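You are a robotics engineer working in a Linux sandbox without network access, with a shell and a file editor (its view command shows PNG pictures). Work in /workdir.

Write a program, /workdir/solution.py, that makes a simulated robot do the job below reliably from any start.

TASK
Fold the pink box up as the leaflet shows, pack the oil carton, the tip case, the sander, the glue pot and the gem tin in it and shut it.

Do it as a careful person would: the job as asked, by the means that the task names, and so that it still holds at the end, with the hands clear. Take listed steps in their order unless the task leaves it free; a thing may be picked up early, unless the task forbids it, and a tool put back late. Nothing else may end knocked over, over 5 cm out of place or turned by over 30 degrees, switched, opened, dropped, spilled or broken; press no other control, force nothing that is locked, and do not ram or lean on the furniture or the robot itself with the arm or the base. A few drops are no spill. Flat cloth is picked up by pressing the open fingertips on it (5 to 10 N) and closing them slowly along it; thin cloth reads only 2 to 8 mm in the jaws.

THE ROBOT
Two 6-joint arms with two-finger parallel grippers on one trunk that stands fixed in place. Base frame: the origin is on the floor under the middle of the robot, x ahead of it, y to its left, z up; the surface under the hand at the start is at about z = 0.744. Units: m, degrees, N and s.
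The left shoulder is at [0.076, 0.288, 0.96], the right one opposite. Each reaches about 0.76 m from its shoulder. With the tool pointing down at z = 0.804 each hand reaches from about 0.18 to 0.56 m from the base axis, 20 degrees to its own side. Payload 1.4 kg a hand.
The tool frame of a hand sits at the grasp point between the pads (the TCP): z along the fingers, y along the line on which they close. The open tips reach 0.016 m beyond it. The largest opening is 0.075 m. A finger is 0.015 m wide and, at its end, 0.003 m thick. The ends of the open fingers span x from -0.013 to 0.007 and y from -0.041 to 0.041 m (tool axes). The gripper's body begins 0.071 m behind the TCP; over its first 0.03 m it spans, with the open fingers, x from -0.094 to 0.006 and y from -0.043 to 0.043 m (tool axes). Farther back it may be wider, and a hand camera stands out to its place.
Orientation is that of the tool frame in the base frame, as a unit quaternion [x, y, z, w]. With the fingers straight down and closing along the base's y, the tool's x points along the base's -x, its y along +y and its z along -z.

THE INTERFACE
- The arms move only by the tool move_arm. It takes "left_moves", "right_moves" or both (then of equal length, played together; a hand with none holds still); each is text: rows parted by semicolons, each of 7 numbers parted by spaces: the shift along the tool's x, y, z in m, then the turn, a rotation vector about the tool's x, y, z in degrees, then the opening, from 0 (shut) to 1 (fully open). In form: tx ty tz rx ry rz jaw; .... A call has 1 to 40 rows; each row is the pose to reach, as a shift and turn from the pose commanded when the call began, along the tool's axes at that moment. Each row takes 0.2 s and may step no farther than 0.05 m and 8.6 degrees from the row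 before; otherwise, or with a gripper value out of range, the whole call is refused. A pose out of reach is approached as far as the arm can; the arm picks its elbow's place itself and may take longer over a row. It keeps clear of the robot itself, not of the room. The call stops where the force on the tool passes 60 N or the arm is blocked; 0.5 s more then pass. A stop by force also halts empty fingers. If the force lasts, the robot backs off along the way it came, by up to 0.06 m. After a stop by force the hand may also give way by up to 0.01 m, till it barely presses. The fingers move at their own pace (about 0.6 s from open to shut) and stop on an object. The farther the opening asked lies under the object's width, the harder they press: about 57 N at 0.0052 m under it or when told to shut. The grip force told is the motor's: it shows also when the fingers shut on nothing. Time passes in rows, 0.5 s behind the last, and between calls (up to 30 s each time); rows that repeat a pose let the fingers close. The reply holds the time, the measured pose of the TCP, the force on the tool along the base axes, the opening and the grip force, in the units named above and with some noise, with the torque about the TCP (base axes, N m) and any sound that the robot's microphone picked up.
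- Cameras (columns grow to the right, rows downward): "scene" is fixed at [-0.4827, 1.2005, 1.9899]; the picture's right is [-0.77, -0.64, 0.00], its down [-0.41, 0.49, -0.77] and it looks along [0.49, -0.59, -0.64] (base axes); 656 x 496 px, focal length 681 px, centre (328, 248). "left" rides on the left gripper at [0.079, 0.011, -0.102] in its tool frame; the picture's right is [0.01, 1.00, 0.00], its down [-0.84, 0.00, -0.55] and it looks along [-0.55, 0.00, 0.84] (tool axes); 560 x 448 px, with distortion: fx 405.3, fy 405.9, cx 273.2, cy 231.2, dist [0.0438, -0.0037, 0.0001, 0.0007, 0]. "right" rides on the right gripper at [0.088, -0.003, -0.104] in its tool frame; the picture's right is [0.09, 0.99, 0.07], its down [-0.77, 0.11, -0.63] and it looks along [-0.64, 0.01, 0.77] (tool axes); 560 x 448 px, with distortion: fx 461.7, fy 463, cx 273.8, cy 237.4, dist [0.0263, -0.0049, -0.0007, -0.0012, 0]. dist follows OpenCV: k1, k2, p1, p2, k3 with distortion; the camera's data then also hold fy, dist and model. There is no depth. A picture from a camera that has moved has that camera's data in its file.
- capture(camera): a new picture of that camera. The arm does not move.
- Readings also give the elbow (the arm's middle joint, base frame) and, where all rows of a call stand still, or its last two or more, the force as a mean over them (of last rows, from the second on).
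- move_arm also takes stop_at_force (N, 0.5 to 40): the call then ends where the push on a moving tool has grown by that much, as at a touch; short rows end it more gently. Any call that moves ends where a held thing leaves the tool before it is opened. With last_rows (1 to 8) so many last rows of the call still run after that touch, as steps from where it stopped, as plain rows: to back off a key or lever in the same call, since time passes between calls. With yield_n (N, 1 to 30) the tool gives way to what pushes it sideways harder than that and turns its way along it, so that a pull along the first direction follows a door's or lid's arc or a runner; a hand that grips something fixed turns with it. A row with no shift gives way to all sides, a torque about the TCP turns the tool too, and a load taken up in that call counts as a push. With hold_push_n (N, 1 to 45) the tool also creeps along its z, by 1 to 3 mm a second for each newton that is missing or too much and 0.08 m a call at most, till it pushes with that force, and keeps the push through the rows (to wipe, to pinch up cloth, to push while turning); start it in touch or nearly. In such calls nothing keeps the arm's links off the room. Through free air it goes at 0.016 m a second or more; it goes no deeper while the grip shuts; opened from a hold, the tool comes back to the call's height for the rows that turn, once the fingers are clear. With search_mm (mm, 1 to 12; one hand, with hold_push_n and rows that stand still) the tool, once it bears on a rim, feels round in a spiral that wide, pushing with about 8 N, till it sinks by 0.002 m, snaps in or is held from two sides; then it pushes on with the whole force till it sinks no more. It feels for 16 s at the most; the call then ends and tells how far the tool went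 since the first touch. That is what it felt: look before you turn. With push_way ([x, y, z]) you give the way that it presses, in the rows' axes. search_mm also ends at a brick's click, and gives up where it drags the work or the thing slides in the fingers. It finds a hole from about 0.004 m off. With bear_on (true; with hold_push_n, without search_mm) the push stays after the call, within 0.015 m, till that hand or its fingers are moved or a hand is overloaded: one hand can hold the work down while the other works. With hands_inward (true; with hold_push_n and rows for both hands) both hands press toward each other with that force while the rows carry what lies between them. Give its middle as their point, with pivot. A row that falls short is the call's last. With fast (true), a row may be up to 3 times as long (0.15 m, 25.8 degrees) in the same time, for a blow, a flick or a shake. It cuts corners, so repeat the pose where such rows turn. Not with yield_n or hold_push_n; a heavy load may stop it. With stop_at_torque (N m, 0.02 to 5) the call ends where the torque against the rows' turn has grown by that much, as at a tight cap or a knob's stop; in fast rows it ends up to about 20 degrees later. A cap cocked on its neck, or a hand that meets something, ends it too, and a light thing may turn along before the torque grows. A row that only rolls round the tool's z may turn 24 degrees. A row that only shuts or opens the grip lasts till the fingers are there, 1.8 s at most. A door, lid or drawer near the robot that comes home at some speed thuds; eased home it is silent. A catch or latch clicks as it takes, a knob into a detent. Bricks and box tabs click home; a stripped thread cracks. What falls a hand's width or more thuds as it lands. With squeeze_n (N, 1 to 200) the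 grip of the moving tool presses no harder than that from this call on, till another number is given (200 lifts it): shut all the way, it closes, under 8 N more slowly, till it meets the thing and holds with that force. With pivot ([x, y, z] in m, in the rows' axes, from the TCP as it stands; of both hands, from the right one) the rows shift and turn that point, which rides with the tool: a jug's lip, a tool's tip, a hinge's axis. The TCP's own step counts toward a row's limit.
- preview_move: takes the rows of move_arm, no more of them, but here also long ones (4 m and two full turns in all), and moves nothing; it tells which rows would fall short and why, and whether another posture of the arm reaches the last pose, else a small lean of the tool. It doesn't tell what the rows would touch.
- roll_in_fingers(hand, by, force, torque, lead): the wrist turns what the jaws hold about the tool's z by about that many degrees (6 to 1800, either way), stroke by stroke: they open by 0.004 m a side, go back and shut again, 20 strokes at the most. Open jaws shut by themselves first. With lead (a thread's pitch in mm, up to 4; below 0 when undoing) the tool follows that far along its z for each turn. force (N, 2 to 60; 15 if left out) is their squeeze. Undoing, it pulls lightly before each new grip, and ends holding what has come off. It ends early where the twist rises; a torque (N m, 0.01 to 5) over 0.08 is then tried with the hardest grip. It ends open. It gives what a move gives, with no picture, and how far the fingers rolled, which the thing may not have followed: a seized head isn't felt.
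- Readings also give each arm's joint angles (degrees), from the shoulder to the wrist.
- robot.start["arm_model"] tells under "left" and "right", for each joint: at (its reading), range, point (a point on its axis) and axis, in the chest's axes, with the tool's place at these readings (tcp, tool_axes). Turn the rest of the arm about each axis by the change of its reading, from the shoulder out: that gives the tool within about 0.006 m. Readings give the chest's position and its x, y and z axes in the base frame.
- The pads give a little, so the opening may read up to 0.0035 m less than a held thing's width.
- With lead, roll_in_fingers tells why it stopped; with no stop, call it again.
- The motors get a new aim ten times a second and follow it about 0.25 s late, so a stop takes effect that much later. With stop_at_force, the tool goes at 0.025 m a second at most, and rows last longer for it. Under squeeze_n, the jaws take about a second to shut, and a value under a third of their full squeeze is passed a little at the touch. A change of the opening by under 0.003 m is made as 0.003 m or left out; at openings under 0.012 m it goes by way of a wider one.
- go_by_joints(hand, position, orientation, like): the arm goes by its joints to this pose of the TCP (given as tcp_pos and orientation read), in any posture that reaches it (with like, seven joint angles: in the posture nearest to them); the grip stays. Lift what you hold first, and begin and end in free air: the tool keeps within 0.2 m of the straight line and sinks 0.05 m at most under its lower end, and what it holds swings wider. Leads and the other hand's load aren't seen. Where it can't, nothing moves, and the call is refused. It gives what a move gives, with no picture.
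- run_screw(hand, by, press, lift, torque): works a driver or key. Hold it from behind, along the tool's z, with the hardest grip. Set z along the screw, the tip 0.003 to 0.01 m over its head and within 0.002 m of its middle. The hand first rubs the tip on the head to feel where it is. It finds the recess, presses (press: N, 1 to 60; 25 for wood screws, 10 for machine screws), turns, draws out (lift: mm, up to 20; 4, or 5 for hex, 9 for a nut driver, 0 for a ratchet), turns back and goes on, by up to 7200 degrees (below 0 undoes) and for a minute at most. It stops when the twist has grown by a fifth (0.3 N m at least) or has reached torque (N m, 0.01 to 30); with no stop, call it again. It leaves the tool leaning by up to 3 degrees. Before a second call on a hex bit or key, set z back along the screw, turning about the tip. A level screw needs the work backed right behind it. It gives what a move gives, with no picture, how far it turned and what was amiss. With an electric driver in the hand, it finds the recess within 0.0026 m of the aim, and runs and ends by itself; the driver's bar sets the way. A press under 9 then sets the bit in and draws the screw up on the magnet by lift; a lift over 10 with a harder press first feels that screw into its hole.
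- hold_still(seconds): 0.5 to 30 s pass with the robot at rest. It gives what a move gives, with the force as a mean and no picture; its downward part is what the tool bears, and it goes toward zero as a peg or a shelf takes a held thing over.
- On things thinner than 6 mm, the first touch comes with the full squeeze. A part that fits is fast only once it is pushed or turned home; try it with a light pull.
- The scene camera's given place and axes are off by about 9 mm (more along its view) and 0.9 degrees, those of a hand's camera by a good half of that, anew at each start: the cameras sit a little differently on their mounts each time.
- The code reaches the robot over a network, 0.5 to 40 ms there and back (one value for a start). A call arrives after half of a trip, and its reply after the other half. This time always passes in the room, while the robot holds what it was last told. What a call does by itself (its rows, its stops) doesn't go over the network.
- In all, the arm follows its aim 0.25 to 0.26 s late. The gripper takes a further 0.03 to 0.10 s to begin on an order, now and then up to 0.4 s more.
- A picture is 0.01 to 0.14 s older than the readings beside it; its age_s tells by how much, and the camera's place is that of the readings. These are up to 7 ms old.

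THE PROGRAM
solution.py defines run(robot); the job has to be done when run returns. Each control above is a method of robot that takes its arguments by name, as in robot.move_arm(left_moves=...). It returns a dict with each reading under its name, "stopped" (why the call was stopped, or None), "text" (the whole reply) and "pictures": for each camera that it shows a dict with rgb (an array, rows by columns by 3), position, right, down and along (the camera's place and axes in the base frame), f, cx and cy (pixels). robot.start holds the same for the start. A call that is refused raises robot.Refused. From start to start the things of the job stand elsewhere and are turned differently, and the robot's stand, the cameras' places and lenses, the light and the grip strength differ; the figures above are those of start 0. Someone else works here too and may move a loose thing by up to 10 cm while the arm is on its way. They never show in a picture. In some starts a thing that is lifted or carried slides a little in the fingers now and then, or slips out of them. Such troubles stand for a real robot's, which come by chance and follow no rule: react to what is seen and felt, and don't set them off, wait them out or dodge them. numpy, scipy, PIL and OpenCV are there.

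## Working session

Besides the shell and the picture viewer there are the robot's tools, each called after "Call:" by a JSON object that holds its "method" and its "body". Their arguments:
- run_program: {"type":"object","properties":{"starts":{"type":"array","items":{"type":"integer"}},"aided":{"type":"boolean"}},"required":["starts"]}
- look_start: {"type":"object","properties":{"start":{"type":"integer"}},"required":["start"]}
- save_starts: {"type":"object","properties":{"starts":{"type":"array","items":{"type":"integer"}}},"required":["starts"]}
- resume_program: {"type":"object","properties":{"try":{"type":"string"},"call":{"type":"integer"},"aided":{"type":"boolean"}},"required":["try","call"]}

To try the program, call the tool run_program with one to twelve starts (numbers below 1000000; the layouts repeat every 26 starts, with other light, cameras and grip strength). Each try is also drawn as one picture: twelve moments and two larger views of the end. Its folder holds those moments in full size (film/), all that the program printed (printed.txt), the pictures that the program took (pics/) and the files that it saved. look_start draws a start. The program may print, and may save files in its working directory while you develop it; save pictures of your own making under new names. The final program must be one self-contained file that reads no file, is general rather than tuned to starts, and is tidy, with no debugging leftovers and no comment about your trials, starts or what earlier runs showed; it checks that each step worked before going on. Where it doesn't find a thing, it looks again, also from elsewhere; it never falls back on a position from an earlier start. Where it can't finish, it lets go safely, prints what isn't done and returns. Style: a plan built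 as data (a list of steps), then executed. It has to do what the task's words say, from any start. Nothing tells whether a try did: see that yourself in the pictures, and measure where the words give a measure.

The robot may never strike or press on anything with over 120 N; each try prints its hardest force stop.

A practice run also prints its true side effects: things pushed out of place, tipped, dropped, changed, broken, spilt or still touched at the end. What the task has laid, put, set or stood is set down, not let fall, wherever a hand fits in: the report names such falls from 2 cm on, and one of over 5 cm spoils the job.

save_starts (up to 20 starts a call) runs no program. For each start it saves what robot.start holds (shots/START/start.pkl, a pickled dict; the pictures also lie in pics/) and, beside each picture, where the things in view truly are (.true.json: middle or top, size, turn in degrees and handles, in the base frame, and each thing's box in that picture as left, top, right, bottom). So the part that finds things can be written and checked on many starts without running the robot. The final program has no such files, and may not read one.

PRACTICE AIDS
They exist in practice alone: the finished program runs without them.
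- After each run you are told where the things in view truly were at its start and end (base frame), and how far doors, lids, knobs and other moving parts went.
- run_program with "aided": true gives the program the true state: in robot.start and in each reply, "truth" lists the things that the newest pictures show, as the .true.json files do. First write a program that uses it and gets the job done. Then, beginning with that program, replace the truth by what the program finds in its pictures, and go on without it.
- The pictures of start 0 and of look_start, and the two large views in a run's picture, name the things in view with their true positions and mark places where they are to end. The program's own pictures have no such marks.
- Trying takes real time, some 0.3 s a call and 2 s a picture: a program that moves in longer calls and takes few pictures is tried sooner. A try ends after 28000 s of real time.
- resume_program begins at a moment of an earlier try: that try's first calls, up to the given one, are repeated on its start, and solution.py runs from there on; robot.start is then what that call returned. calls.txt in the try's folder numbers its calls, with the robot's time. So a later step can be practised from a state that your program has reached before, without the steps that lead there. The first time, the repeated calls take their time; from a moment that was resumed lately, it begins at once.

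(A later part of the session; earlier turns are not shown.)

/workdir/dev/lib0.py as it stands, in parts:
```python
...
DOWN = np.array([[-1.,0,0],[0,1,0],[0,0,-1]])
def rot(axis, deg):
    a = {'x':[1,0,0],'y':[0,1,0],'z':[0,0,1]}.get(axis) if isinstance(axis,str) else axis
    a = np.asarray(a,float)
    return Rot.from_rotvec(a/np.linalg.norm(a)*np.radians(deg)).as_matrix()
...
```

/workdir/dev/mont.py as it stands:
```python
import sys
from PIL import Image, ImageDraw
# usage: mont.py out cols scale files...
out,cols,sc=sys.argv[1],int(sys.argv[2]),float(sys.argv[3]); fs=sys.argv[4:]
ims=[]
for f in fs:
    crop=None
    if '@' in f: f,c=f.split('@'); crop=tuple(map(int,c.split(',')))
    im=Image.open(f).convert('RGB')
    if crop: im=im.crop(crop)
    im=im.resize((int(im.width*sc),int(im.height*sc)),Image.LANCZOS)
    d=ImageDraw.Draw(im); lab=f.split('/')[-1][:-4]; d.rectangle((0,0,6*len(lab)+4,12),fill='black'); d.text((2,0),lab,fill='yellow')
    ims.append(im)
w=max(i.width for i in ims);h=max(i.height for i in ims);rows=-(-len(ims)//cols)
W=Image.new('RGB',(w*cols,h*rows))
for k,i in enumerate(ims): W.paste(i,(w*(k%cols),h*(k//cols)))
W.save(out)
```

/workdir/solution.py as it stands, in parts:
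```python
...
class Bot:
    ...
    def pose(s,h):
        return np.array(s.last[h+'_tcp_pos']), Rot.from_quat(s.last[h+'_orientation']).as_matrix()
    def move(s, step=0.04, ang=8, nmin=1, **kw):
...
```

View /workdir/tmp/a.png

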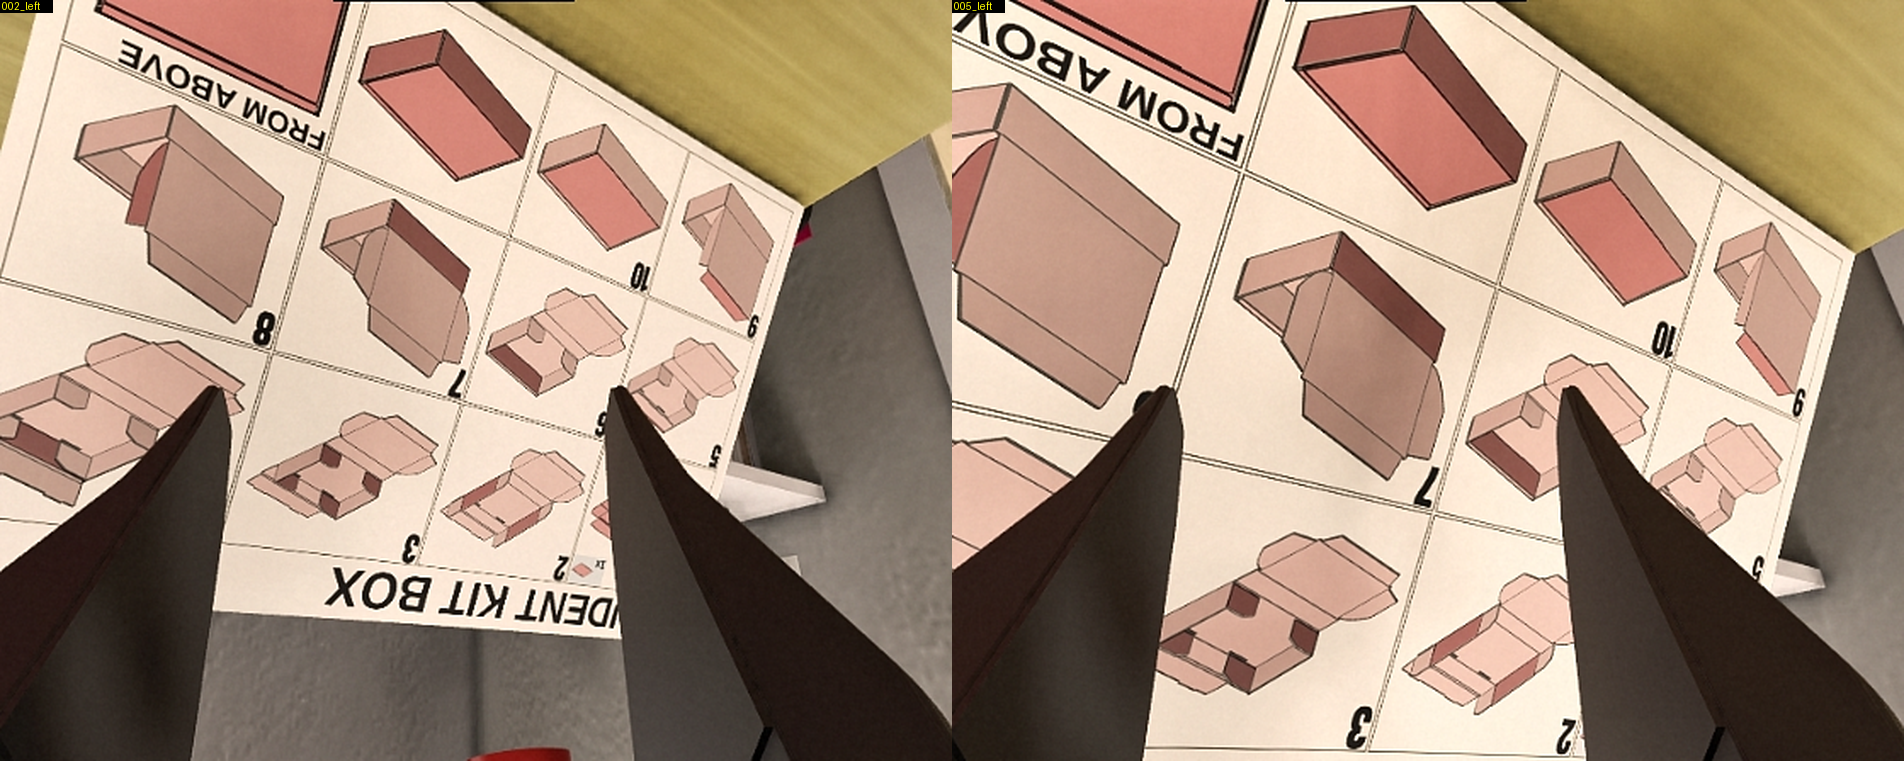

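View /workdir/tmp/b.png

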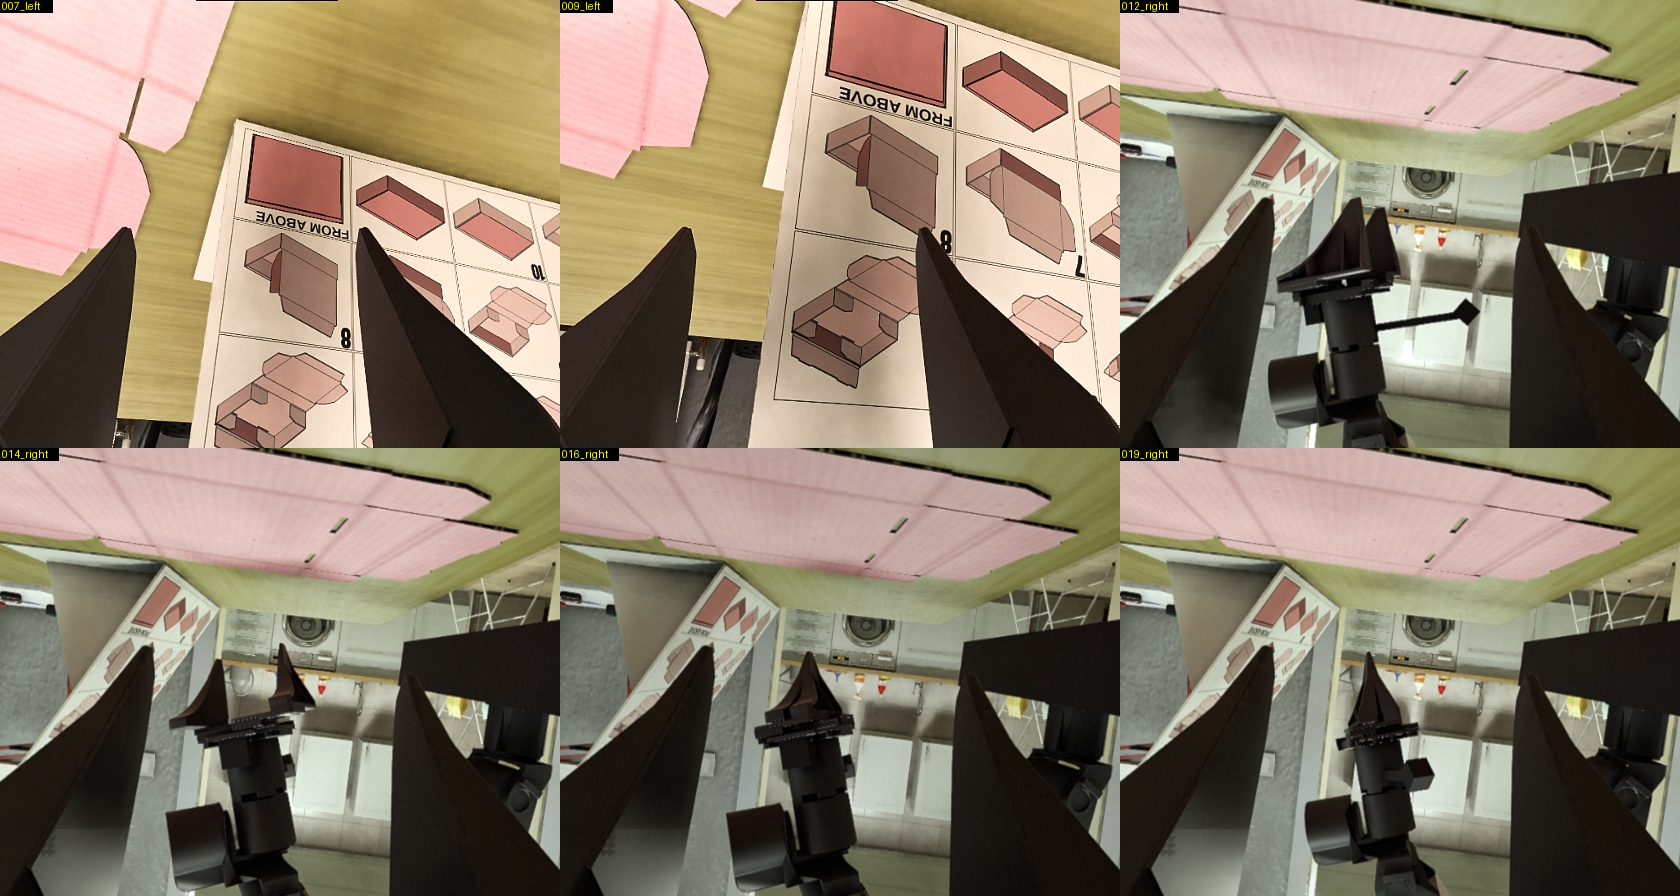

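```bash
cd /workdir
cat > dev/kin.py <<'E'
class Kin:
    IDX = [0,1,3,4,5,6]
    def __init__(s, start, h):
        m = start['arm_model'][h]; C = np.array(start['chest axes']).T; c = np.array(start['chest position'])
        s.at = np.array(m['at'])[s.IDX]; s.rng = np.array(m['range'])[s.IDX]
        s.pt = np.array(m['point'])[s.IDX]@C.T + c
        ax = np.array(m['axis'])[s.IDX]@C.T; s.ax = ax/np.linalg.norm(ax,axis=1)[:,None]
        s.tcp = C@np.array(m['tcp'])+c; s.R = Rot.from_matrix(C@np.array(m['tool_axes']).T).as_matrix()
        s.K = np.array([np.cross(np.eye(3),a) for a in s.ax]); s.K2 = s.K@s.K
    def fk(s,q,full=False):
        R=np.eye(3); t=np.zeros(3); P=[];A=[]
        d=np.radians(np.asarray(q)-s.at)
        for i in range(6):
            P.append(R@s.pt[i]+t); A.append(R@s.ax[i])
            Ri=np.eye(3)+np.sin(d[i])*s.K[i]+(1-np.cos(d[i]))*s.K2[i]
            t=t+R@(s.pt[i]-Ri@s.pt[i]); R=R@Ri
        p=R@s.tcp+t
        return (p,R@s.R,np.array(P),np.array(A)) if full else (p,R@s.R)
    def ik(s,p,R,q0=None):
        q=np.array(s.at if q0 is None else q0,float)
        for it in range(60):
            pp,RR,P,A=s.fk(q,True)
            e=np.r_[np.asarray(p)-pp,0.2*Rot.from_matrix(R@RR.T).as_rotvec()]
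            if np.linalg.norm(e)<1e-4: break
            J=np.r_[np.cross(A,pp-P).T,0.2*A.T]
            dq=np.degrees(np.linalg.solve(J.T@J+1e-5*np.eye(6),J.T@e))
            q=np.clip(q+dq*min(1,20/np.abs(dq).max()),s.rng[:,0],s.rng[:,1])
        return q,np.linalg.norm(e)
E
cat dev/lib0.py dev/kin.py > dev/L0.py
cat > tmp/t.py <<'E'
import sys; sys.path.insert(0,'dev')
from L0 import *
d=pickle.load(open('shots/0/start.pkl','rb'))
K={h:Kin(d,h) for h in ('left','right')}
for s in range(1,6):
    e=pickle.load(open(f'shots/{s}/start.pkl','rb'))
    for h in K:
        p,R=K[h].fk(np.array(e[h+'_joint angles'])[Kin.IDX])
        print(p-e[h+'_tcp_pos'], np.degrees(Rot.from_matrix(R.T@Rot.from_quat(e[h+'_orientation']).as_matrix()).as_rotvec()))
p,R=K['right'].fk([17.3, 12.2, 129.9, 15.1, 38.8, -61.2]); print(p,Rot.from_matrix(R).as_quat())
print(K['right'].fk([0,0,90,0,90,0],True))
for tilt in [-30,-15,0,15,30,45,60,75]:
    for z in [0.76,0.82,0.9,0.96,1.02]:
        ok=[r for r in np.arange(0.1,0.8,0.02) if K['right'].ik([0.06+r,-0.3,z],rot('y',-tilt)@DOWN)[1]<1e-3]
        print(tilt,z,ok and (round(min(ok),2).item(),round(max(ok),2).item()),end=' | ')
    print()
for s in range(0,26,2):
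    e=pickle.load(open(f'shots/{s}/start.pkl','rb'))
    for h in K:
        c=e['pictures'][h]; R=Rot.from_quat(e[h+'_orientation']).as_matrix()
        print(s,h,np.round(R.T@(c['position']-e[h+'_tcp_pos']),3),np.round(R.T@c['along'],2),np.round(R.T@c['right'],2),c['f'],c['rgb'].shape[:2],e[h+'_tcp_pos'])
E
python3 tmp/t.py
```

```text
[ 0.0002 -0.0001 -0.0001] [0.004  0.1049 0.0002]
[-0.0002  0.0002 -0.0003] [-0.0276  0.02    0.1064]
[ 0.0001 -0.0001  0.    ] [-0.0748 -0.0132  0.0143]
[-0.      0.0001 -0.0001] [-0.0403 -0.0042  0.0127]
[ 0.0001  0.0004 -0.    ] [ 0.0467  0.0195 -0.0132]
[-0.0001  0.0005 -0.0002] [-0.0772 -0.0686  0.1271]
[ 0.     -0.0002  0.0004] [-0.1135  0.0145  0.1237]
[0.     0.0001 0.0001] [-0.0347 -0.0427  0.0196]
[-0.0002  0.0001  0.0002] [ 0.0138 -0.0189  0.0085]
[ 0.0001  0.0001 -0.0001] [-0.0027 -0.0336  0.1204]
[ 0.3483 -0.0998  0.8614] [-0.6255  0.6305  0.3262  0.3236]
(array([ 0.5653, -0.3   ,  1.2399]), array([[-0.    ,  0.    ,  1.    ],
       [-0.0001,  1.    , -0.    ],
       [-1.    , -0.0001, -0.    ]]), array([[ 0.06  , -0.3   ,  0.9191],
       [ 0.08  , -0.3   ,  0.96  ],
       [ 0.08  , -0.2999,  1.224 ],
       [ 0.325 , -0.3   ,  1.2839],
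       [ 0.399 , -0.3   ,  1.3235],
       [ 0.4343, -0.3   ,  1.284 ]]), array([[ 0.,  0.,  1.],
       [-0.,  1.,  0.],
       [-0.,  1.,  0.],
       [-0.,  1.,  0.],
       [-0., -0., -1.],
       [ 1., -0., -0.]]))
-30 0.76 (0.1, 0.34) | -30 0.82 (0.1, 0.32) | -30 0.9 (0.1, 0.26) | -30 0.96 [] | -30 1.02 [] | 
-15 0.76 (0.1, 0.42) | -15 0.82 (0.1, 0.4) | -15 0.9 (0.1, 0.36) | -15 0.96 (0.1, 0.28) | -15 1.02 [] | 
0 0.76 (0.1, 0.48) | 0 0.82 (0.1, 0.48) | 0 0.9 (0.1, 0.44) | 0 0.96 (0.1, 0.4) | 0 1.02 (0.14, 0.3) | 
15 0.76 (0.12, 0.54) | 15 0.82 (0.1, 0.54) | 15 0.9 (0.1, 0.52) | 15 0.96 (0.1, 0.48) | 15 1.02 (0.1, 0.44) | 
30 0.76 (0.2, 0.6) | 30 0.82 (0.1, 0.6) | 30 0.9 (0.1, 0.58) | 30 0.96 (0.1, 0.56) | 30 1.02 (0.1, 0.52) | 
45 0.76 (0.26, 0.66) | 45 0.82 (0.22, 0.66) | 45 0.9 (0.12, 0.64) | 45 0.96 (0.1, 0.62) | 45 1.02 (0.1, 0.6) | 
60 0.76 (0.32, 0.72) | 60 0.82 (0.3, 0.72) | 60 0.9 (0.18, 0.7) | 60 0.96 (0.16, 0.68) | 60 1.02 (0.1, 0.66) | 
75 0.76 (0.46, 0.74) | 75 0.82 (0.4, 0.74) | 75 0.9 (0.32, 0.74) | 75 0.96 (0.22, 0.74) | 75 1.02 (0.18, 0.72) | 
0 left [ 0.079  0.01  -0.102] [-0.55  0.    0.84] [ 0.  1. -0.] 405.3 (448, 560) [0.3238, 0.0789, 0.9576]
0 right [ 0.087 -0.004 -0.104] [-0.64  0.    0.77] [0.09 0.99 0.07] 461.7 (448, 560) [0.3523, -0.2609, 0.957]
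2 left [ 0.08   0.003 -0.103] [-0.56 -0.06  0.83] [-0.07  1.    0.02] 389.7 (448, 560) [0.2533, 0.0998, 1.0174]
2 right [ 0.084 -0.008 -0.104] [-0.65  0.12  0.75] [0.19 0.98 0.01] 454.7 (448, 560) [0.317, -0.5359, 0.9521]
4 left [ 0.082  0.012 -0.101] [-0.66 -0.07  0.75] [-0.06  1.    0.04] 436.6 (448, 560) [0.3167, 0.1135, 0.9467]
4 right [ 0.086 -0.01  -0.106] [-0.68  0.    0.74] [0.09 0.99 0.08] 417.6 (448, 560) [0.2914, -0.1636, 1.0244]
6 left [ 0.088  0.01  -0.106] [-0.61 -0.12  0.79] [-0.16  0.99  0.03] 381.6 (448, 560) [0.2732, 0.0225, 0.9612]
6 right [ 0.087 -0.005 -0.104] [-0.58  0.04  0.81] [ 0.02  1.   -0.03] 450.8 (448, 560) [0.3249, -0.2238, 0.9603]
8 left [ 0.09   0.002 -0.105] [-0.6   0.01  0.8 ] [-0.05  1.   -0.04] 383.9 (448, 560) [0.2904, 0.1651, 0.9847]
8 right [ 0.085 -0.007 -0.103] [-0.61  0.03  0.79] [0.12 0.99 0.04] 400.1 (448, 560) [0.2777, -0.4434, 0.9948]
10 left [ 0.086  0.003 -0.103] [-0.55 -0.04  0.84] [-0.15  0.99 -0.05] 387.8 (448, 560) [0.3533, 0.1799, 0.9489]
10 right [ 0.079 -0.008 -0.104] [-0.67  0.1   0.74] [0.16 0.99 0.01] 397.1 (448, 560) [0.3095, -0.1263, 0.9704]
12 left [ 0.083  0.009 -0.103] [-0.54  0.    0.84] [-0.01  1.   -0.01] 455.2 (448, 560) [0.2698, 0.0478, 0.9899]
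12 right [ 0.077 -0.015 -0.103] [-0.59  0.01  0.81] [0.11 0.99 0.06] 457.3 (448, 560) [0.3078, -0.2478, 1.0021]
14 left [ 0.084  0.012 -0.104] [-0.56 -0.04  0.83] [-0.08  1.   -0.01] 433.4 (448, 560) [0.2762, -0.0085, 0.9527]
14 right [ 0.078 -0.012 -0.102] [-0.59  0.12  0.8 ] [ 0.09  0.99 -0.08] 429.2 (448, 560) [0.3065, -0.2488, 1.0214]
16 left [ 0.085  0.005 -0.1  ] [-0.59 -0.01  0.81] [0.01 1.   0.02] 449.5 (448, 560) [0.2951, 0.1558, 0.9841]
16 right [ 0.087 -0.004 -0.105] [-0.57  0.08  0.82] [0.16 0.99 0.01] 400.7 (448, 560) [0.3394, -0.5097, 0.9464]
18 left [ 0.079  0.01  -0.102] [-0.6  -0.03  0.8 ] [-0.15  0.99 -0.07] 429.6 (448, 560) [0.2824, 0.1783, 1.0193]
18 right [ 0.089 -0.006 -0.106] [-0.55  0.08  0.83] [ 0.03  1.   -0.08] 407.9 (448, 560) [0.3057, -0.133, 0.9922]
20 left [ 0.082  0.011 -0.104] [-0.62 -0.06  0.78] [-0.11  0.99 -0.01] 408.4 (448, 560) [0.2662, 0.0587, 0.9965]
20 right [ 0.08  -0.011 -0.106] [-0.54  0.11  0.83] [ 0.2   0.98 -0.  ] 384.1 (448, 560) [0.3409, -0.2907, 0.9492]
22 left [ 0.084  0.005 -0.103] [-0.65  0.    0.76] [-0.02  1.   -0.02] 381.3 (448, 560) [0.3393, 0.1956, 0.9668]
22 right [ 0.08  -0.01  -0.102] [-0.63  0.11  0.77] [0.19 0.98 0.02] 394.5 (448, 560) [0.3275, -0.0697, 0.9444]
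24 left [ 0.077  0.003 -0.1  ] [-0.66 -0.11  0.74] [-0.17  0.98 -0.01] 432.7 (448, 560) [0.2679, 0.0509, 0.9491]
24 right [ 0.079 -0.01  -0.105] [-0.6   0.02  0.8 ] [0.09 1.   0.04] 389.4 (448, 560) [0.3308, -0.2162, 0.9485]
```

```bash
cd /workdir; cat > dev/e2.py <<'E'
LOG=[]
def snap(b,h):
    r=b.r.capture(camera=h); LOG.append(dict(h=h,pic=r['pictures'][h],truth=r.get('truth'),read={k:v for k,v in b.last.items() if k not in('pictures','truth')},cmd={k:list(v) for k,v in b.cmd.items()}))
def rep(b,h,tag=''):
    p,R=b.pose(h); c=b.cmd[h]
    print(tag,h,'cmd',np.array(c[0]),'err mm',np.round((p-c[0])*1000,1),'deg',np.round(np.degrees(Rot.from_matrix(R@c[1].T).as_rotvec()),1),'F',b.last[h+'_contact_force'],[l for l in b.last['text'].split('\n') if not any(l.startswith(k) for k in b.last if k!='t') and not l.startswith('t:')])
def run(robot):
    b = Bot(robot); K={h:Kin(robot.start,h) for h in ('left','right')}
    park={'left':([0.25,0.35,0.98],DOWN,1),'right':([0.25,-0.35,0.98],DOWN,1)}
    b.move(**park); snap(b,'scene')
    for h,sg in (('left',1),('right',-1)):
        for p,yaw,tilt,roll in [([0.33,0.054,0.97],0,0,0),([0.40,0.054,0.97],30,20,0),([0.52,0.054,0.92],25,30,0),([0.28,0.054,0.88],45,-10,0),([0.38,0.054,0.86],45,10,45),([0.38,0.054,0.86],45,10,-45),([0.36,0.054,0.9],45,10,100),([0.40,0.054+sg*0.1,0.82],45,10,0),([0.38,0.054,0.80],45,10,0)]:
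            R=rot('z',-sg*yaw)@rot('y',-tilt)@rot('z',-sg*roll)@DOWN
            q,e=K[h].ik(p,R)
            if e>1e-3: print('skip',h,p,q,e); continue
            b.move(**{h:(p,R,1)}); rep(b,h); snap(b,h)
        for z in [0.78,0.772,0.768,0.764,0.760,0.756,0.752,0.748,0.744,0.738,0.732,0.744,0.756,0.768,0.78]:
            b.move(**{h:([0.38,0.054,z],R,0)},nmin=2); rep(b,h)
            if z==0.732: snap(b,h)
        b.move(**{h:([0.38,0.054,0.9],R,1)})
        b.move(**park)
    pickle.dump(LOG,open('log.pkl','wb'))
E
cat dev/L0.py dev/e2.py > solution.py
```

```text
(no output)
```

Call:
{"method": "run_program", "body": {"starts": [15], "aided": true}}

```text
start 15: the program ran to its end; ended at 77 s after 70 calls; force stops 0; side effects: none; picture: runs/005_start15/film.png
truly, at the start (base frame, m): pink box middle [0.407, 0.054, 0.741], turned -92.0 degrees; oil carton middle [0.534, -0.373, 0.757], turned 80.0 degrees; pink box inside top [0.409, 0.054, 0.742], turned -92.0 degrees; tip case middle [0.472, -0.321, 0.756], turned 96.0 degrees; sander middle [0.426, -0.288, 0.757], turned 80.0 degrees; glue pot middle [0.368, -0.253, 0.757], turned 171.0 degrees; gem tin middle [0.367, -0.18, 0.758], turned -13.0 degrees; pink box wall top middle [0.279, 0.059, 0.741], turned to -0.0 degrees (shut 90.0, open 0.0); pink box inner wall middle [0.252, 0.06, 0.741], turned to 0.0 degrees (shut 90.0, open 0.0); pink box front wall middle [0.307, 0.058, 0.741], turned to -0.0 degrees (shut 90.0, open 0.0); pink box right front ear middle [0.301, -0.063, 0.741], turned to -0.0 degrees (shut 90.0, open 0.0); kit goods board middle [0.444, -0.285, 0.744], turned -131.0 degrees; pink box right side middle [0.403, -0.066, 0.741], turned to 0.0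 degrees (shut 90.0, open 0.0); pink box left front ear middle [0.309, 0.178, 0.741], turned to -0.0 degrees (shut 90.0, open 0.0); pink box left side middle [0.412, 0.175, 0.741], turned to 0.0 degrees (shut 90.0, open 0.0); pink box back wall middle [0.508, 0.051, 0.741], turned to -0.0 degrees (shut 90.0, open 0.0)
truly, at the end (base frame, m): pink box middle [0.407, 0.054, 0.741], turned -92.0 degrees; oil carton middle [0.534, -0.373, 0.757], turned 80.0 degrees; pink box inside top [0.409, 0.054, 0.742], turned -92.0 degrees; tip case middle [0.472, -0.321, 0.756], turned 96.0 degrees; sander middle [0.426, -0.288, 0.757], turned 80.0 degrees; glue pot middle [0.368, -0.253, 0.757], turned 171.0 degrees; gem tin middle [0.367, -0.18, 0.758], turned -13.0 degrees; pink box left front ear middle [0.309, 0.178, 0.741], turned to 0.0 degrees (shut 90.0, open 0.0); kit goods board middle [0.444, -0.285, 0.744], turned -131.0 degrees; pink box left side middle [0.412, 0.175, 0.741], turned to 0.0 degrees (shut 90.0, open 0.0); pink box inner wall middle [0.252, 0.06, 0.741], turned to -0.0 degrees (shut 90.0, open 0.0); pink box wall top middle [0.279, 0.059, 0.741], turned to -0.0 degrees (shut 90.0, open 0.0); pink box front wall middle [0.307, 0.058, 0.741], turned to 0.0 degrees (shut 90.0, open 0.0); pink box right front ear middle [0.301, -0.063, 0.741], turned to 0.0 degrees (shut 90.0, open 0.0); pink box left back ear middle [0.512, 0.171, 0.741], turned to 0.0 degrees (shut 90.0, open 0.0); pink box right side middle [0.403, -0.066, 0.741], turned to 0.0 degrees (shut 90.0, open 0.0)
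truly, parts that move: pink box wall top turns from 90 (shut) to 0 (open) degrees: -0 at the start, -0 to -0 on the way, -0 at the end; pink box inner wall turns from 90 (shut) to 0 (open) degrees: 0 at the start, 0 to 0 on the way, -0 at the end; pink box front wall turns from 90 (shut) to 0 (open) degrees: -0 at the start, -0 to -0 on the way, 0 at the end; pink box right front ear turns from 90 (shut) to 0 (open) degrees: -0 at the start, -0 to -0 on the way, 0 at the end; pink box right side turns from 90 (shut) to 0 (open) degrees: 0 at the start, 0 to 0 on the way, 0 at the end; pink box left front ear turns from 90 (shut) to 0 (open) degrees: -0 at the start, -0 to -0 on the way, 0 at the end; pink box left side turns from 90 (shut) to 0 (open) degrees: 0 at the start, 0 to 0 on the way, 0 at the end; pink box back wall turns from 90 (shut) to 0 (open) degrees: -0 at the start, -0 to -0 on the way, -0 at the end
0.3 0.4 0. ] F [1.4, -1.2, -2.7] []
 left cmd [0.38  0.054 0.78 ] err mm [-2.1  1.1 -4.2] deg [0.2 0.4 0. ] F [2.4, -0.6, -2.6] []
skip right [0.33, 0.054, 0.97] [48.4105 62.7755  8.9394 88.     89.9912 48.4208] 0.06749698573078794
 right cmd [0.4   0.054 0.97 ] err mm [-0.6  0.2  2.1] deg [ 0.3 -0.  -0.3] F [-10.9, -13.0, -7.2] []
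 right cmd [0.52  0.054 0.92 ] err mm [-1.7  1.8  1.8] deg [0.6 0.1 0.2] F [-5.4, -2.7, 1.1] []
skip right [0.28, 0.054, 0.88] [56.197  59.9563 39.954  88.     88.0629 11.0319] 0.010467597504098147
 right cmd [0.38  0.054 0.86 ] err mm [ 0.  -0.4 -5.3] deg [-0.2  0.4 -0.4] F [-6.4, -7.4, -2.6] []
 right cmd [0.38  0.054 0.86 ] err mm [-1.8 -0.3 -3.6] deg [-0.4  0.2  0.3] F [7.0, 7.1, -0.5] []
 right cmd [0.36  0.054 0.9  ] err mm [ 0.  -0.9 -2.9] deg [-0.3  0.4 -0.4] F [3.6, 4.4, 0.9] []
 right cmd [ 0.4   -0.046  0.82 ] err mm [-0.1  0.6  3.8] deg [ 0.  -0.4  0.1] F [-5.6, -4.6, 0.7] []
 right cmd [0.38  0.054 0.8  ] err mm [-0.6  0.2  2.7] deg [ 0.5 -0.1  0. ] F [-9.5, -11.1, 0.4] []
 right cmd [0.38  0.054 0.78 ] err mm [-0.9  0.1  1.5] deg [ 0.1 -0.  -0. ] F [1.1, 0.8, -0.1] []
 right cmd [0.38  0.054 0.772] err mm [0.4 0.8 5.1] deg [ 0.4 -0.3  0. ] F [0.1, -1.1, 1.6] []
 right cmd [0.38  0.054 0.768] err mm [-1.3  0.3  3.2] deg [ 0.2 -0.1  0. ] F [4.0, 3.5, -0.4] []
 right cmd [0.38  0.054 0.764] err mm [-0.1  1.1  4.9] deg [ 0.4 -0.3  0. ] F [0.8, -0.3, 0.7] []
 right cmd [0.38  0.054 0.76 ] err mm [-0.2  0.5  3.8] deg [ 0.2 -0.1  0. ] F [5.9, 6.8, 1.0] []
 right cmd [0.38  0.054 0.756] err mm [0.3 0.3 5. ] deg [ 0.4 -0.1 -0.1] F [1.7, 1.6, 0.2] []
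 right cmd [0.38  0.054 0.752] err mm [-0.3  0.8  8.5] deg [ 0.4 -0.1  0. ] F [-1.7, -3.0, 2.7] []
 right cmd [0.38  0.054 0.748] err mm [-0.9  1.1 12.3] deg [ 0.3 -0.2  0.1] F [-4.3, -6.8, 5.0] []
 right cmd [0.38  0.054 0.744] err mm [-0.4  0.8 16.2] deg [ 0.4 -0.1  0. ] F [-2.9, -3.5, 4.9] []
 right cmd [0.38  0.054 0.738] err mm [ 0.7 -0.1 21.5] deg [ 0.3 -0.2 -0.2] F [-4.7, -3.1, 7.5] []
 right cmd [0.38  0.054 0.732] err mm [-0.1  0.8 27.3] deg [ 0.4 -0.1  0. ] F [-1.2, -1.7, 8.7] []
 right cmd [0.38  0.054 0.744] err mm [-0.1  0.9 16.5] deg [ 0.4 -0.1  0. ] F [2.9, 2.2, 4.2] []
 right cmd [0.38  0.054 0.756] err mm [-0.3  1.   5. ] deg [ 0.4 -0.1  0. ] F [-0.8, -1.5, 2.0] []
 right cmd [0.38  0.054 0.768] err mm [-1.2 -2.3 -3.5] deg [-0.3  0.7 -0. ] F [-7.9, -8.1, -0.3] []
 right cmd [0.38  0.054 0.78 ] err mm [-2.  -1.2 -5.6] deg [-0.4  0.6  0.1] F [-1.8, -0.4, -2.0] []
```

```bash
cd /workdir; head -25 runs/005_start15/printed.txt; ls runs/005_start15; python3 dev/mont.py tmp/a.png 5 0.7 $(ls runs/005_start15/pics/*t.png | grep -v 000_)
```

```text
 left cmd [0.33  0.054 0.97 ] err mm [1.4 0.2 0.2] deg [-0.2 -0.5 -0.3] F [-7.1, 6.9, -2.7] []
 left cmd [0.4   0.054 0.97 ] err mm [-0.2 -0.4 -2.8] deg [0.3 0.4 0.2] F [6.9, -6.6, 3.2] []
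 left cmd [0.52  0.054 0.92 ] err mm [-1.   0.6  1.3] deg [ 0.2 -0.1  0.1] F [-11.2, 6.2, -2.6] []
 left cmd [0.28  0.054 0.88 ] err mm [ 1.3 -0.8 -0.2] deg [-0.  -0.5 -0.1] F [3.4, -3.3, 1.4] []
 left cmd [0.38  0.054 0.86 ] err mm [-0.2  0.6 -1.6] deg [0.6 0.5 0.5] F [-0.8, -0.7, 0.4] []
 left cmd [0.38  0.054 0.86 ] err mm [-0.6  0.8 -3.2] deg [ 0.6  0.6 -0.3] F [-2.5, 0.8, 0.0] []
 left cmd [0.36  0.054 0.9  ] err mm [-0.6  1.  -1.7] deg [0.3 0.3 0.3] F [6.3, -6.5, 0.7] []
 left cmd [0.4   0.154 0.82 ] err mm [-1.7 -0.4  1.1] deg [ 0.3 -0.1 -0.1] F [-6.5, 3.9, 0.4] []
 left cmd [0.38  0.054 0.8  ] err mm [-0.6 -0.2  1.3] deg [-0.3 -0.2  0. ] F [-6.0, 4.5, 0.0] []
 left cmd [0.38  0.054 0.78 ] err mm [ 0.4 -0.8  3.7] deg [-0.3 -0.3  0. ] F [-0.5, 0.5, 0.8] []
 left cmd [0.38  0.054 0.772] err mm [-0.5 -0.2  2.8] deg [-0.1 -0.1  0. ] F [-0.1, 0.0, 1.0] []
 left cmd [0.38  0.054 0.768] err mm [ 0.1 -0.2  3.7] deg [-0.1 -0.1  0.2] F [-0.4, 0.8, 1.6] []
 left cmd [0.38  0.054 0.764] err mm [-0.4  0.1  3.2] deg [-0.1 -0.1  0.2] F [0.5, -0.4, 1.4] []
 left cmd [0.38  0.054 0.76 ] err mm [ 0.1 -0.7  2.9] deg [-0.1 -0.1  0.2] F [-0.8, 0.4, 0.0] []
 left cmd [0.38  0.054 0.756] err mm [ 0.1 -0.5  4.9] deg [-0.1 -0.1  0.2] F [-0.5, -0.2, 2.3] []
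 left cmd [0.38  0.054 0.752] err mm [ 0.  -0.6  8.6] deg [-0.1 -0.1  0.2] F [-2.4, 1.4, 4.4] []
 left cmd [0.38  0.054 0.748] err mm [-0.1 -0.7 12.3] deg [-0.1 -0.1  0.2] F [-1.9, 1.2, 5.8] []
 left cmd [0.38  0.054 0.744] err mm [ 0.  -0.5 16.1] deg [-0.1 -0.1  0.2] F [-2.4, 0.7, 6.4] []
 left cmd [0.38  0.054 0.738] err mm [-0.3 -0.9 21.7] deg [-0.1 -0.1  0. ] F [-2.0, 1.3, 10.5] []
 left cmd [0.38  0.054 0.732] err mm [ 0.2 -0.6 27.1] deg [ 0.  -0.1  0.2] F [-3.8, 3.2, 14.0] []
 left cmd [0.38  0.054 0.744] err mm [ 0.1 -0.4 16.3] deg [-0.1 -0.1  0.2] F [-0.6, -0.6, 8.2] []
 left cmd [0.38  0.054 0.756] err mm [ 0.2 -0.7  5.2] deg [-0.1 -0.1  0.2] F [-0.3, -0.3, 3.3] []
 left cmd [0.38  0.054 0.768] err mm [-2.   1.7 -4.5] deg [0.3 0.4 0. ] F [1.4, -1.2, -2.7] []
 left cmd [0.38  0.054 0.78 ] err mm [-2.1  1.1 -4.2] deg [0.2 0.4 0. ] F [2.4, -0.6, -2.6] []
skip right [0.33, 0.054, 0.97] [48.4105 62.7755  8.9394 88.     89.9912 48.4208] 0.06749698573078794
calls.txt
film
film.png
log.pkl
pics
printed.txt
solution.py
```

View /workdir/tmp/a.png

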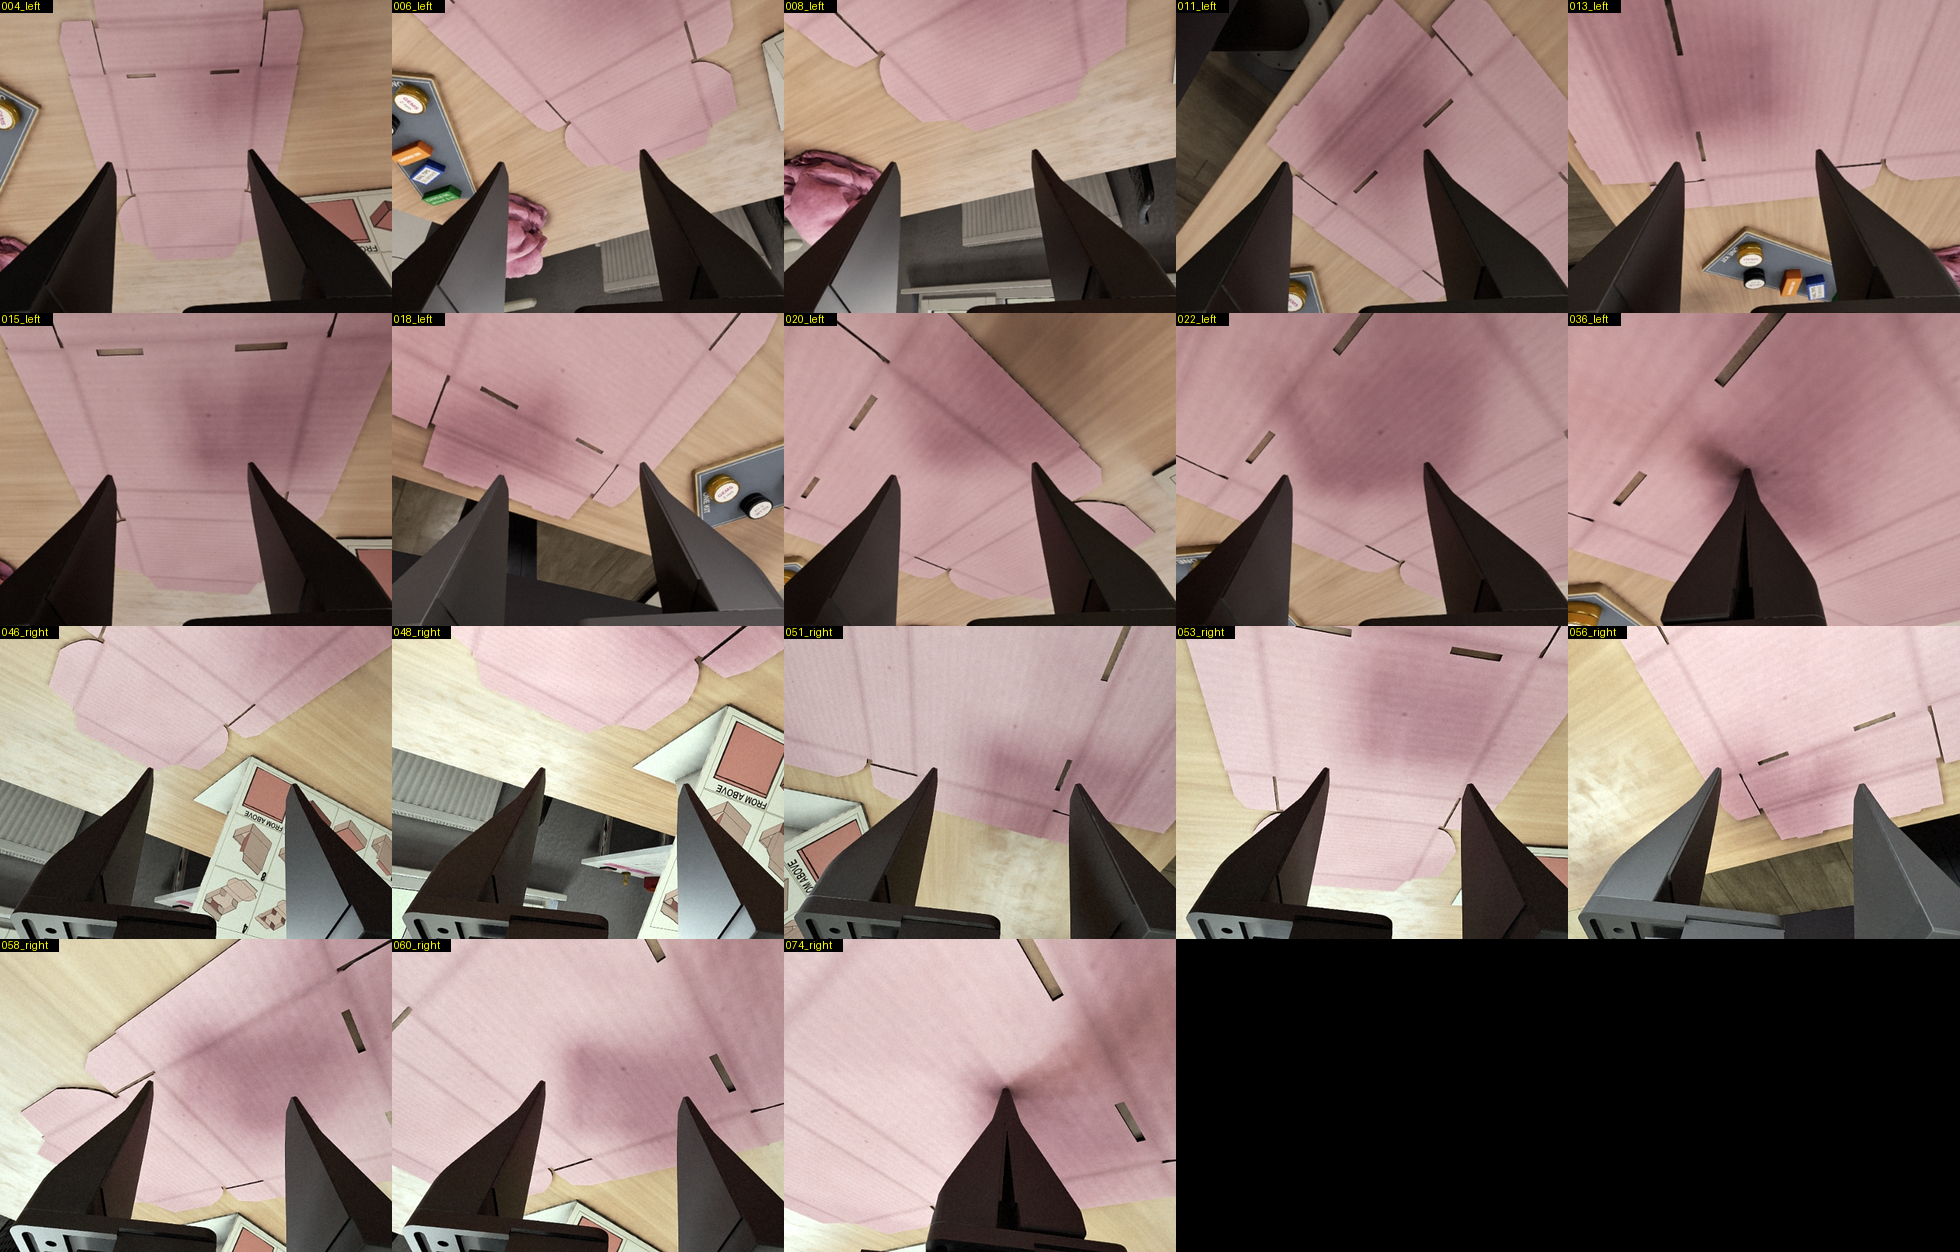

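```bash
cd /workdir; cat > dev/cam0.py <<'E'
class Cam:
    def __init__(s,pic):
        s.rgb=pic['rgb']; s.p=np.array(pic['position'],float)
        s.R=Rot.from_matrix(np.array([pic['right'],pic['down'],pic['along']]).T).as_matrix()
        s.K=np.array([[pic['f'],0,pic['cx']],[0,pic.get('fy',pic['f']),pic['cy']],[0,0,1.]]); s.d=np.array(pic.get('dist',np.zeros(5)),float)
    def proj(s,P):
        c=(np.asarray(P)-s.p)@s.R; z=np.maximum(c[...,2],1e-3); x=c[...,0]/z; y=c[...,1]/z
        r2=np.minimum(x*x+y*y,2); k1,k2,p1,p2,k3=s.d; g=1+r2*(k1+r2*(k2+r2*k3))
        return np.stack([s.K[0,0]*(x*g+2*p1*x*y+p2*(r2+2*x*x))+s.K[0,2], s.K[1,1]*(y*g+p1*(r2+2*y*y)+2*p2*x*y)+s.K[1,2]],-1)
    def ray(s,px):
        n=cv2.undistortPoints(np.asarray(px,float).reshape(-1,1,2),s.K,s.d).reshape(-1,2)
        return np.c_[n,np.ones(len(n))]@s.R.T
    def on(s,px,z):
        r=s.ray(px); return s.p+r*((z-s.p[2])/r[:,2])[:,None]
def boxframe(truth):
    t=[t for t in truth if t['name']=='pink box'][0]
    return np.array(t['centre']),rot('z',t['yaw']+90)
def rectify(cam,o,B,res=0.0005,z=0.0015,U=(-0.21,0.33),V=(-0.17,0.17)):
    u,v=np.meshgrid(np.arange(*U,res),np.arange(V[1],V[0],-res))
    px=cam.proj(np.stack([u,v,0*u+z],-1)@B.T+o).astype(np.float32)
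    return cv2.remap(cam.rgb,px[...,0],px[...,1],cv2.INTER_CUBIC)
E
cat dev/lib0.py dev/kin.py dev/cam0.py > dev/L0.py
cat > tmp/t.py <<'E'
import sys; sys.path.insert(0,'dev')
from L0 import *
# average rectified scene views, aligned by homography
ims=[]
for s in [24,20,7,8,5,3,4,22,2]:
    d=pickle.load(open(f'shots/{s}/start.pkl','rb')); T=json.load(open(f'shots/{s}/pics/000_scene.true.json'))['things']
    ims.append(rectify(Cam(d['pictures']['scene']),*boxframe(T),res=0.001,U=(-0.25,0.37),V=(-0.21,0.21)))
W=np.vstack([np.hstack(ims[i:i+3]) for i in (0,3,6)])
Image.fromarray(W).save('tmp/a.png')
# part pivots in box frame
from collections import defaultdict
D=defaultdict(list)
TT=[json.load(open(f'shots/{s}/pics/000_scene.true.json'))['things'] for s in range(26)]+[l['truth'] for l in pickle.load(open('runs/005_start15/log.pkl','rb'))]
for T in TT:
    o,B=boxframe(T)
    for t in T:
        if 'pivot' in t: D[t['name']].append(np.r_[(t['pivot']-o)@B,(t['centre']-o)@B,(np.array(t.get('handles',[o])[0])-o)@B])
for k in sorted(D): print(k.ljust(26),len(D[k]),np.round(np.mean(D[k],0)*1000,1))
E
python3 tmp/t.py
```

```text
pink box back wall         43 [ 76.8  -0.1   0.  100.9   0.2   0.    0.    0.    0. ]
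pink box front wall        44 [ -76.4    0.1    0.  -100.5    0.2    0.     0.     0.     0. ]
pink box inner wall        43 [-131.2    0.1    0.  -155.1    0.1    0.  -170.5   -0.1    0. ]
pink box left back ear     20 [ 73.5 121.6   0.  100.6 120.6   0.  121.  111.3   0. ]
pink box left front ear    41 [ -73.3  121.2    0.  -102.4  120.5    0.  -125.2  110.8    0. ]
pink box left lid wing     4 [196.7  92.1   0.  199.2 110.3   0.  210.7 124.5   0. ]
pink box left side         38 [  0.3  96.7   0.    0.3 120.9   0.    0.    0.    0. ]
pink box lid               2 [125.1   0.4   0.  196.1  -0.2   0.    0.    0.    0. ]
pink box lid flap          2 [268.2   0.4   0.  287.2   0.    0.  300.2   0.5   0. ]
pink box right back ear    21 [  73.2 -121.4    0.   100.2 -120.6    0.   120.8 -116.3    0. ]
pink box right front ear   41 [ -73.1 -121.1    0.  -102.1 -120.7    0.  -125.  -116.4    0. ]
pink box right lid wing    3 [ 196.3  -92.2    0.   200.  -110.1    0.   210.4 -123.7    0. ]
pink box right side        42 [   0.2  -96.4    0.     0.1 -120.4    0.     0.     0.     0. ]
pink box wall top          43 [-124.5    0.2    0.  -128.1    0.2    0.     0.     0.     0. ]
```

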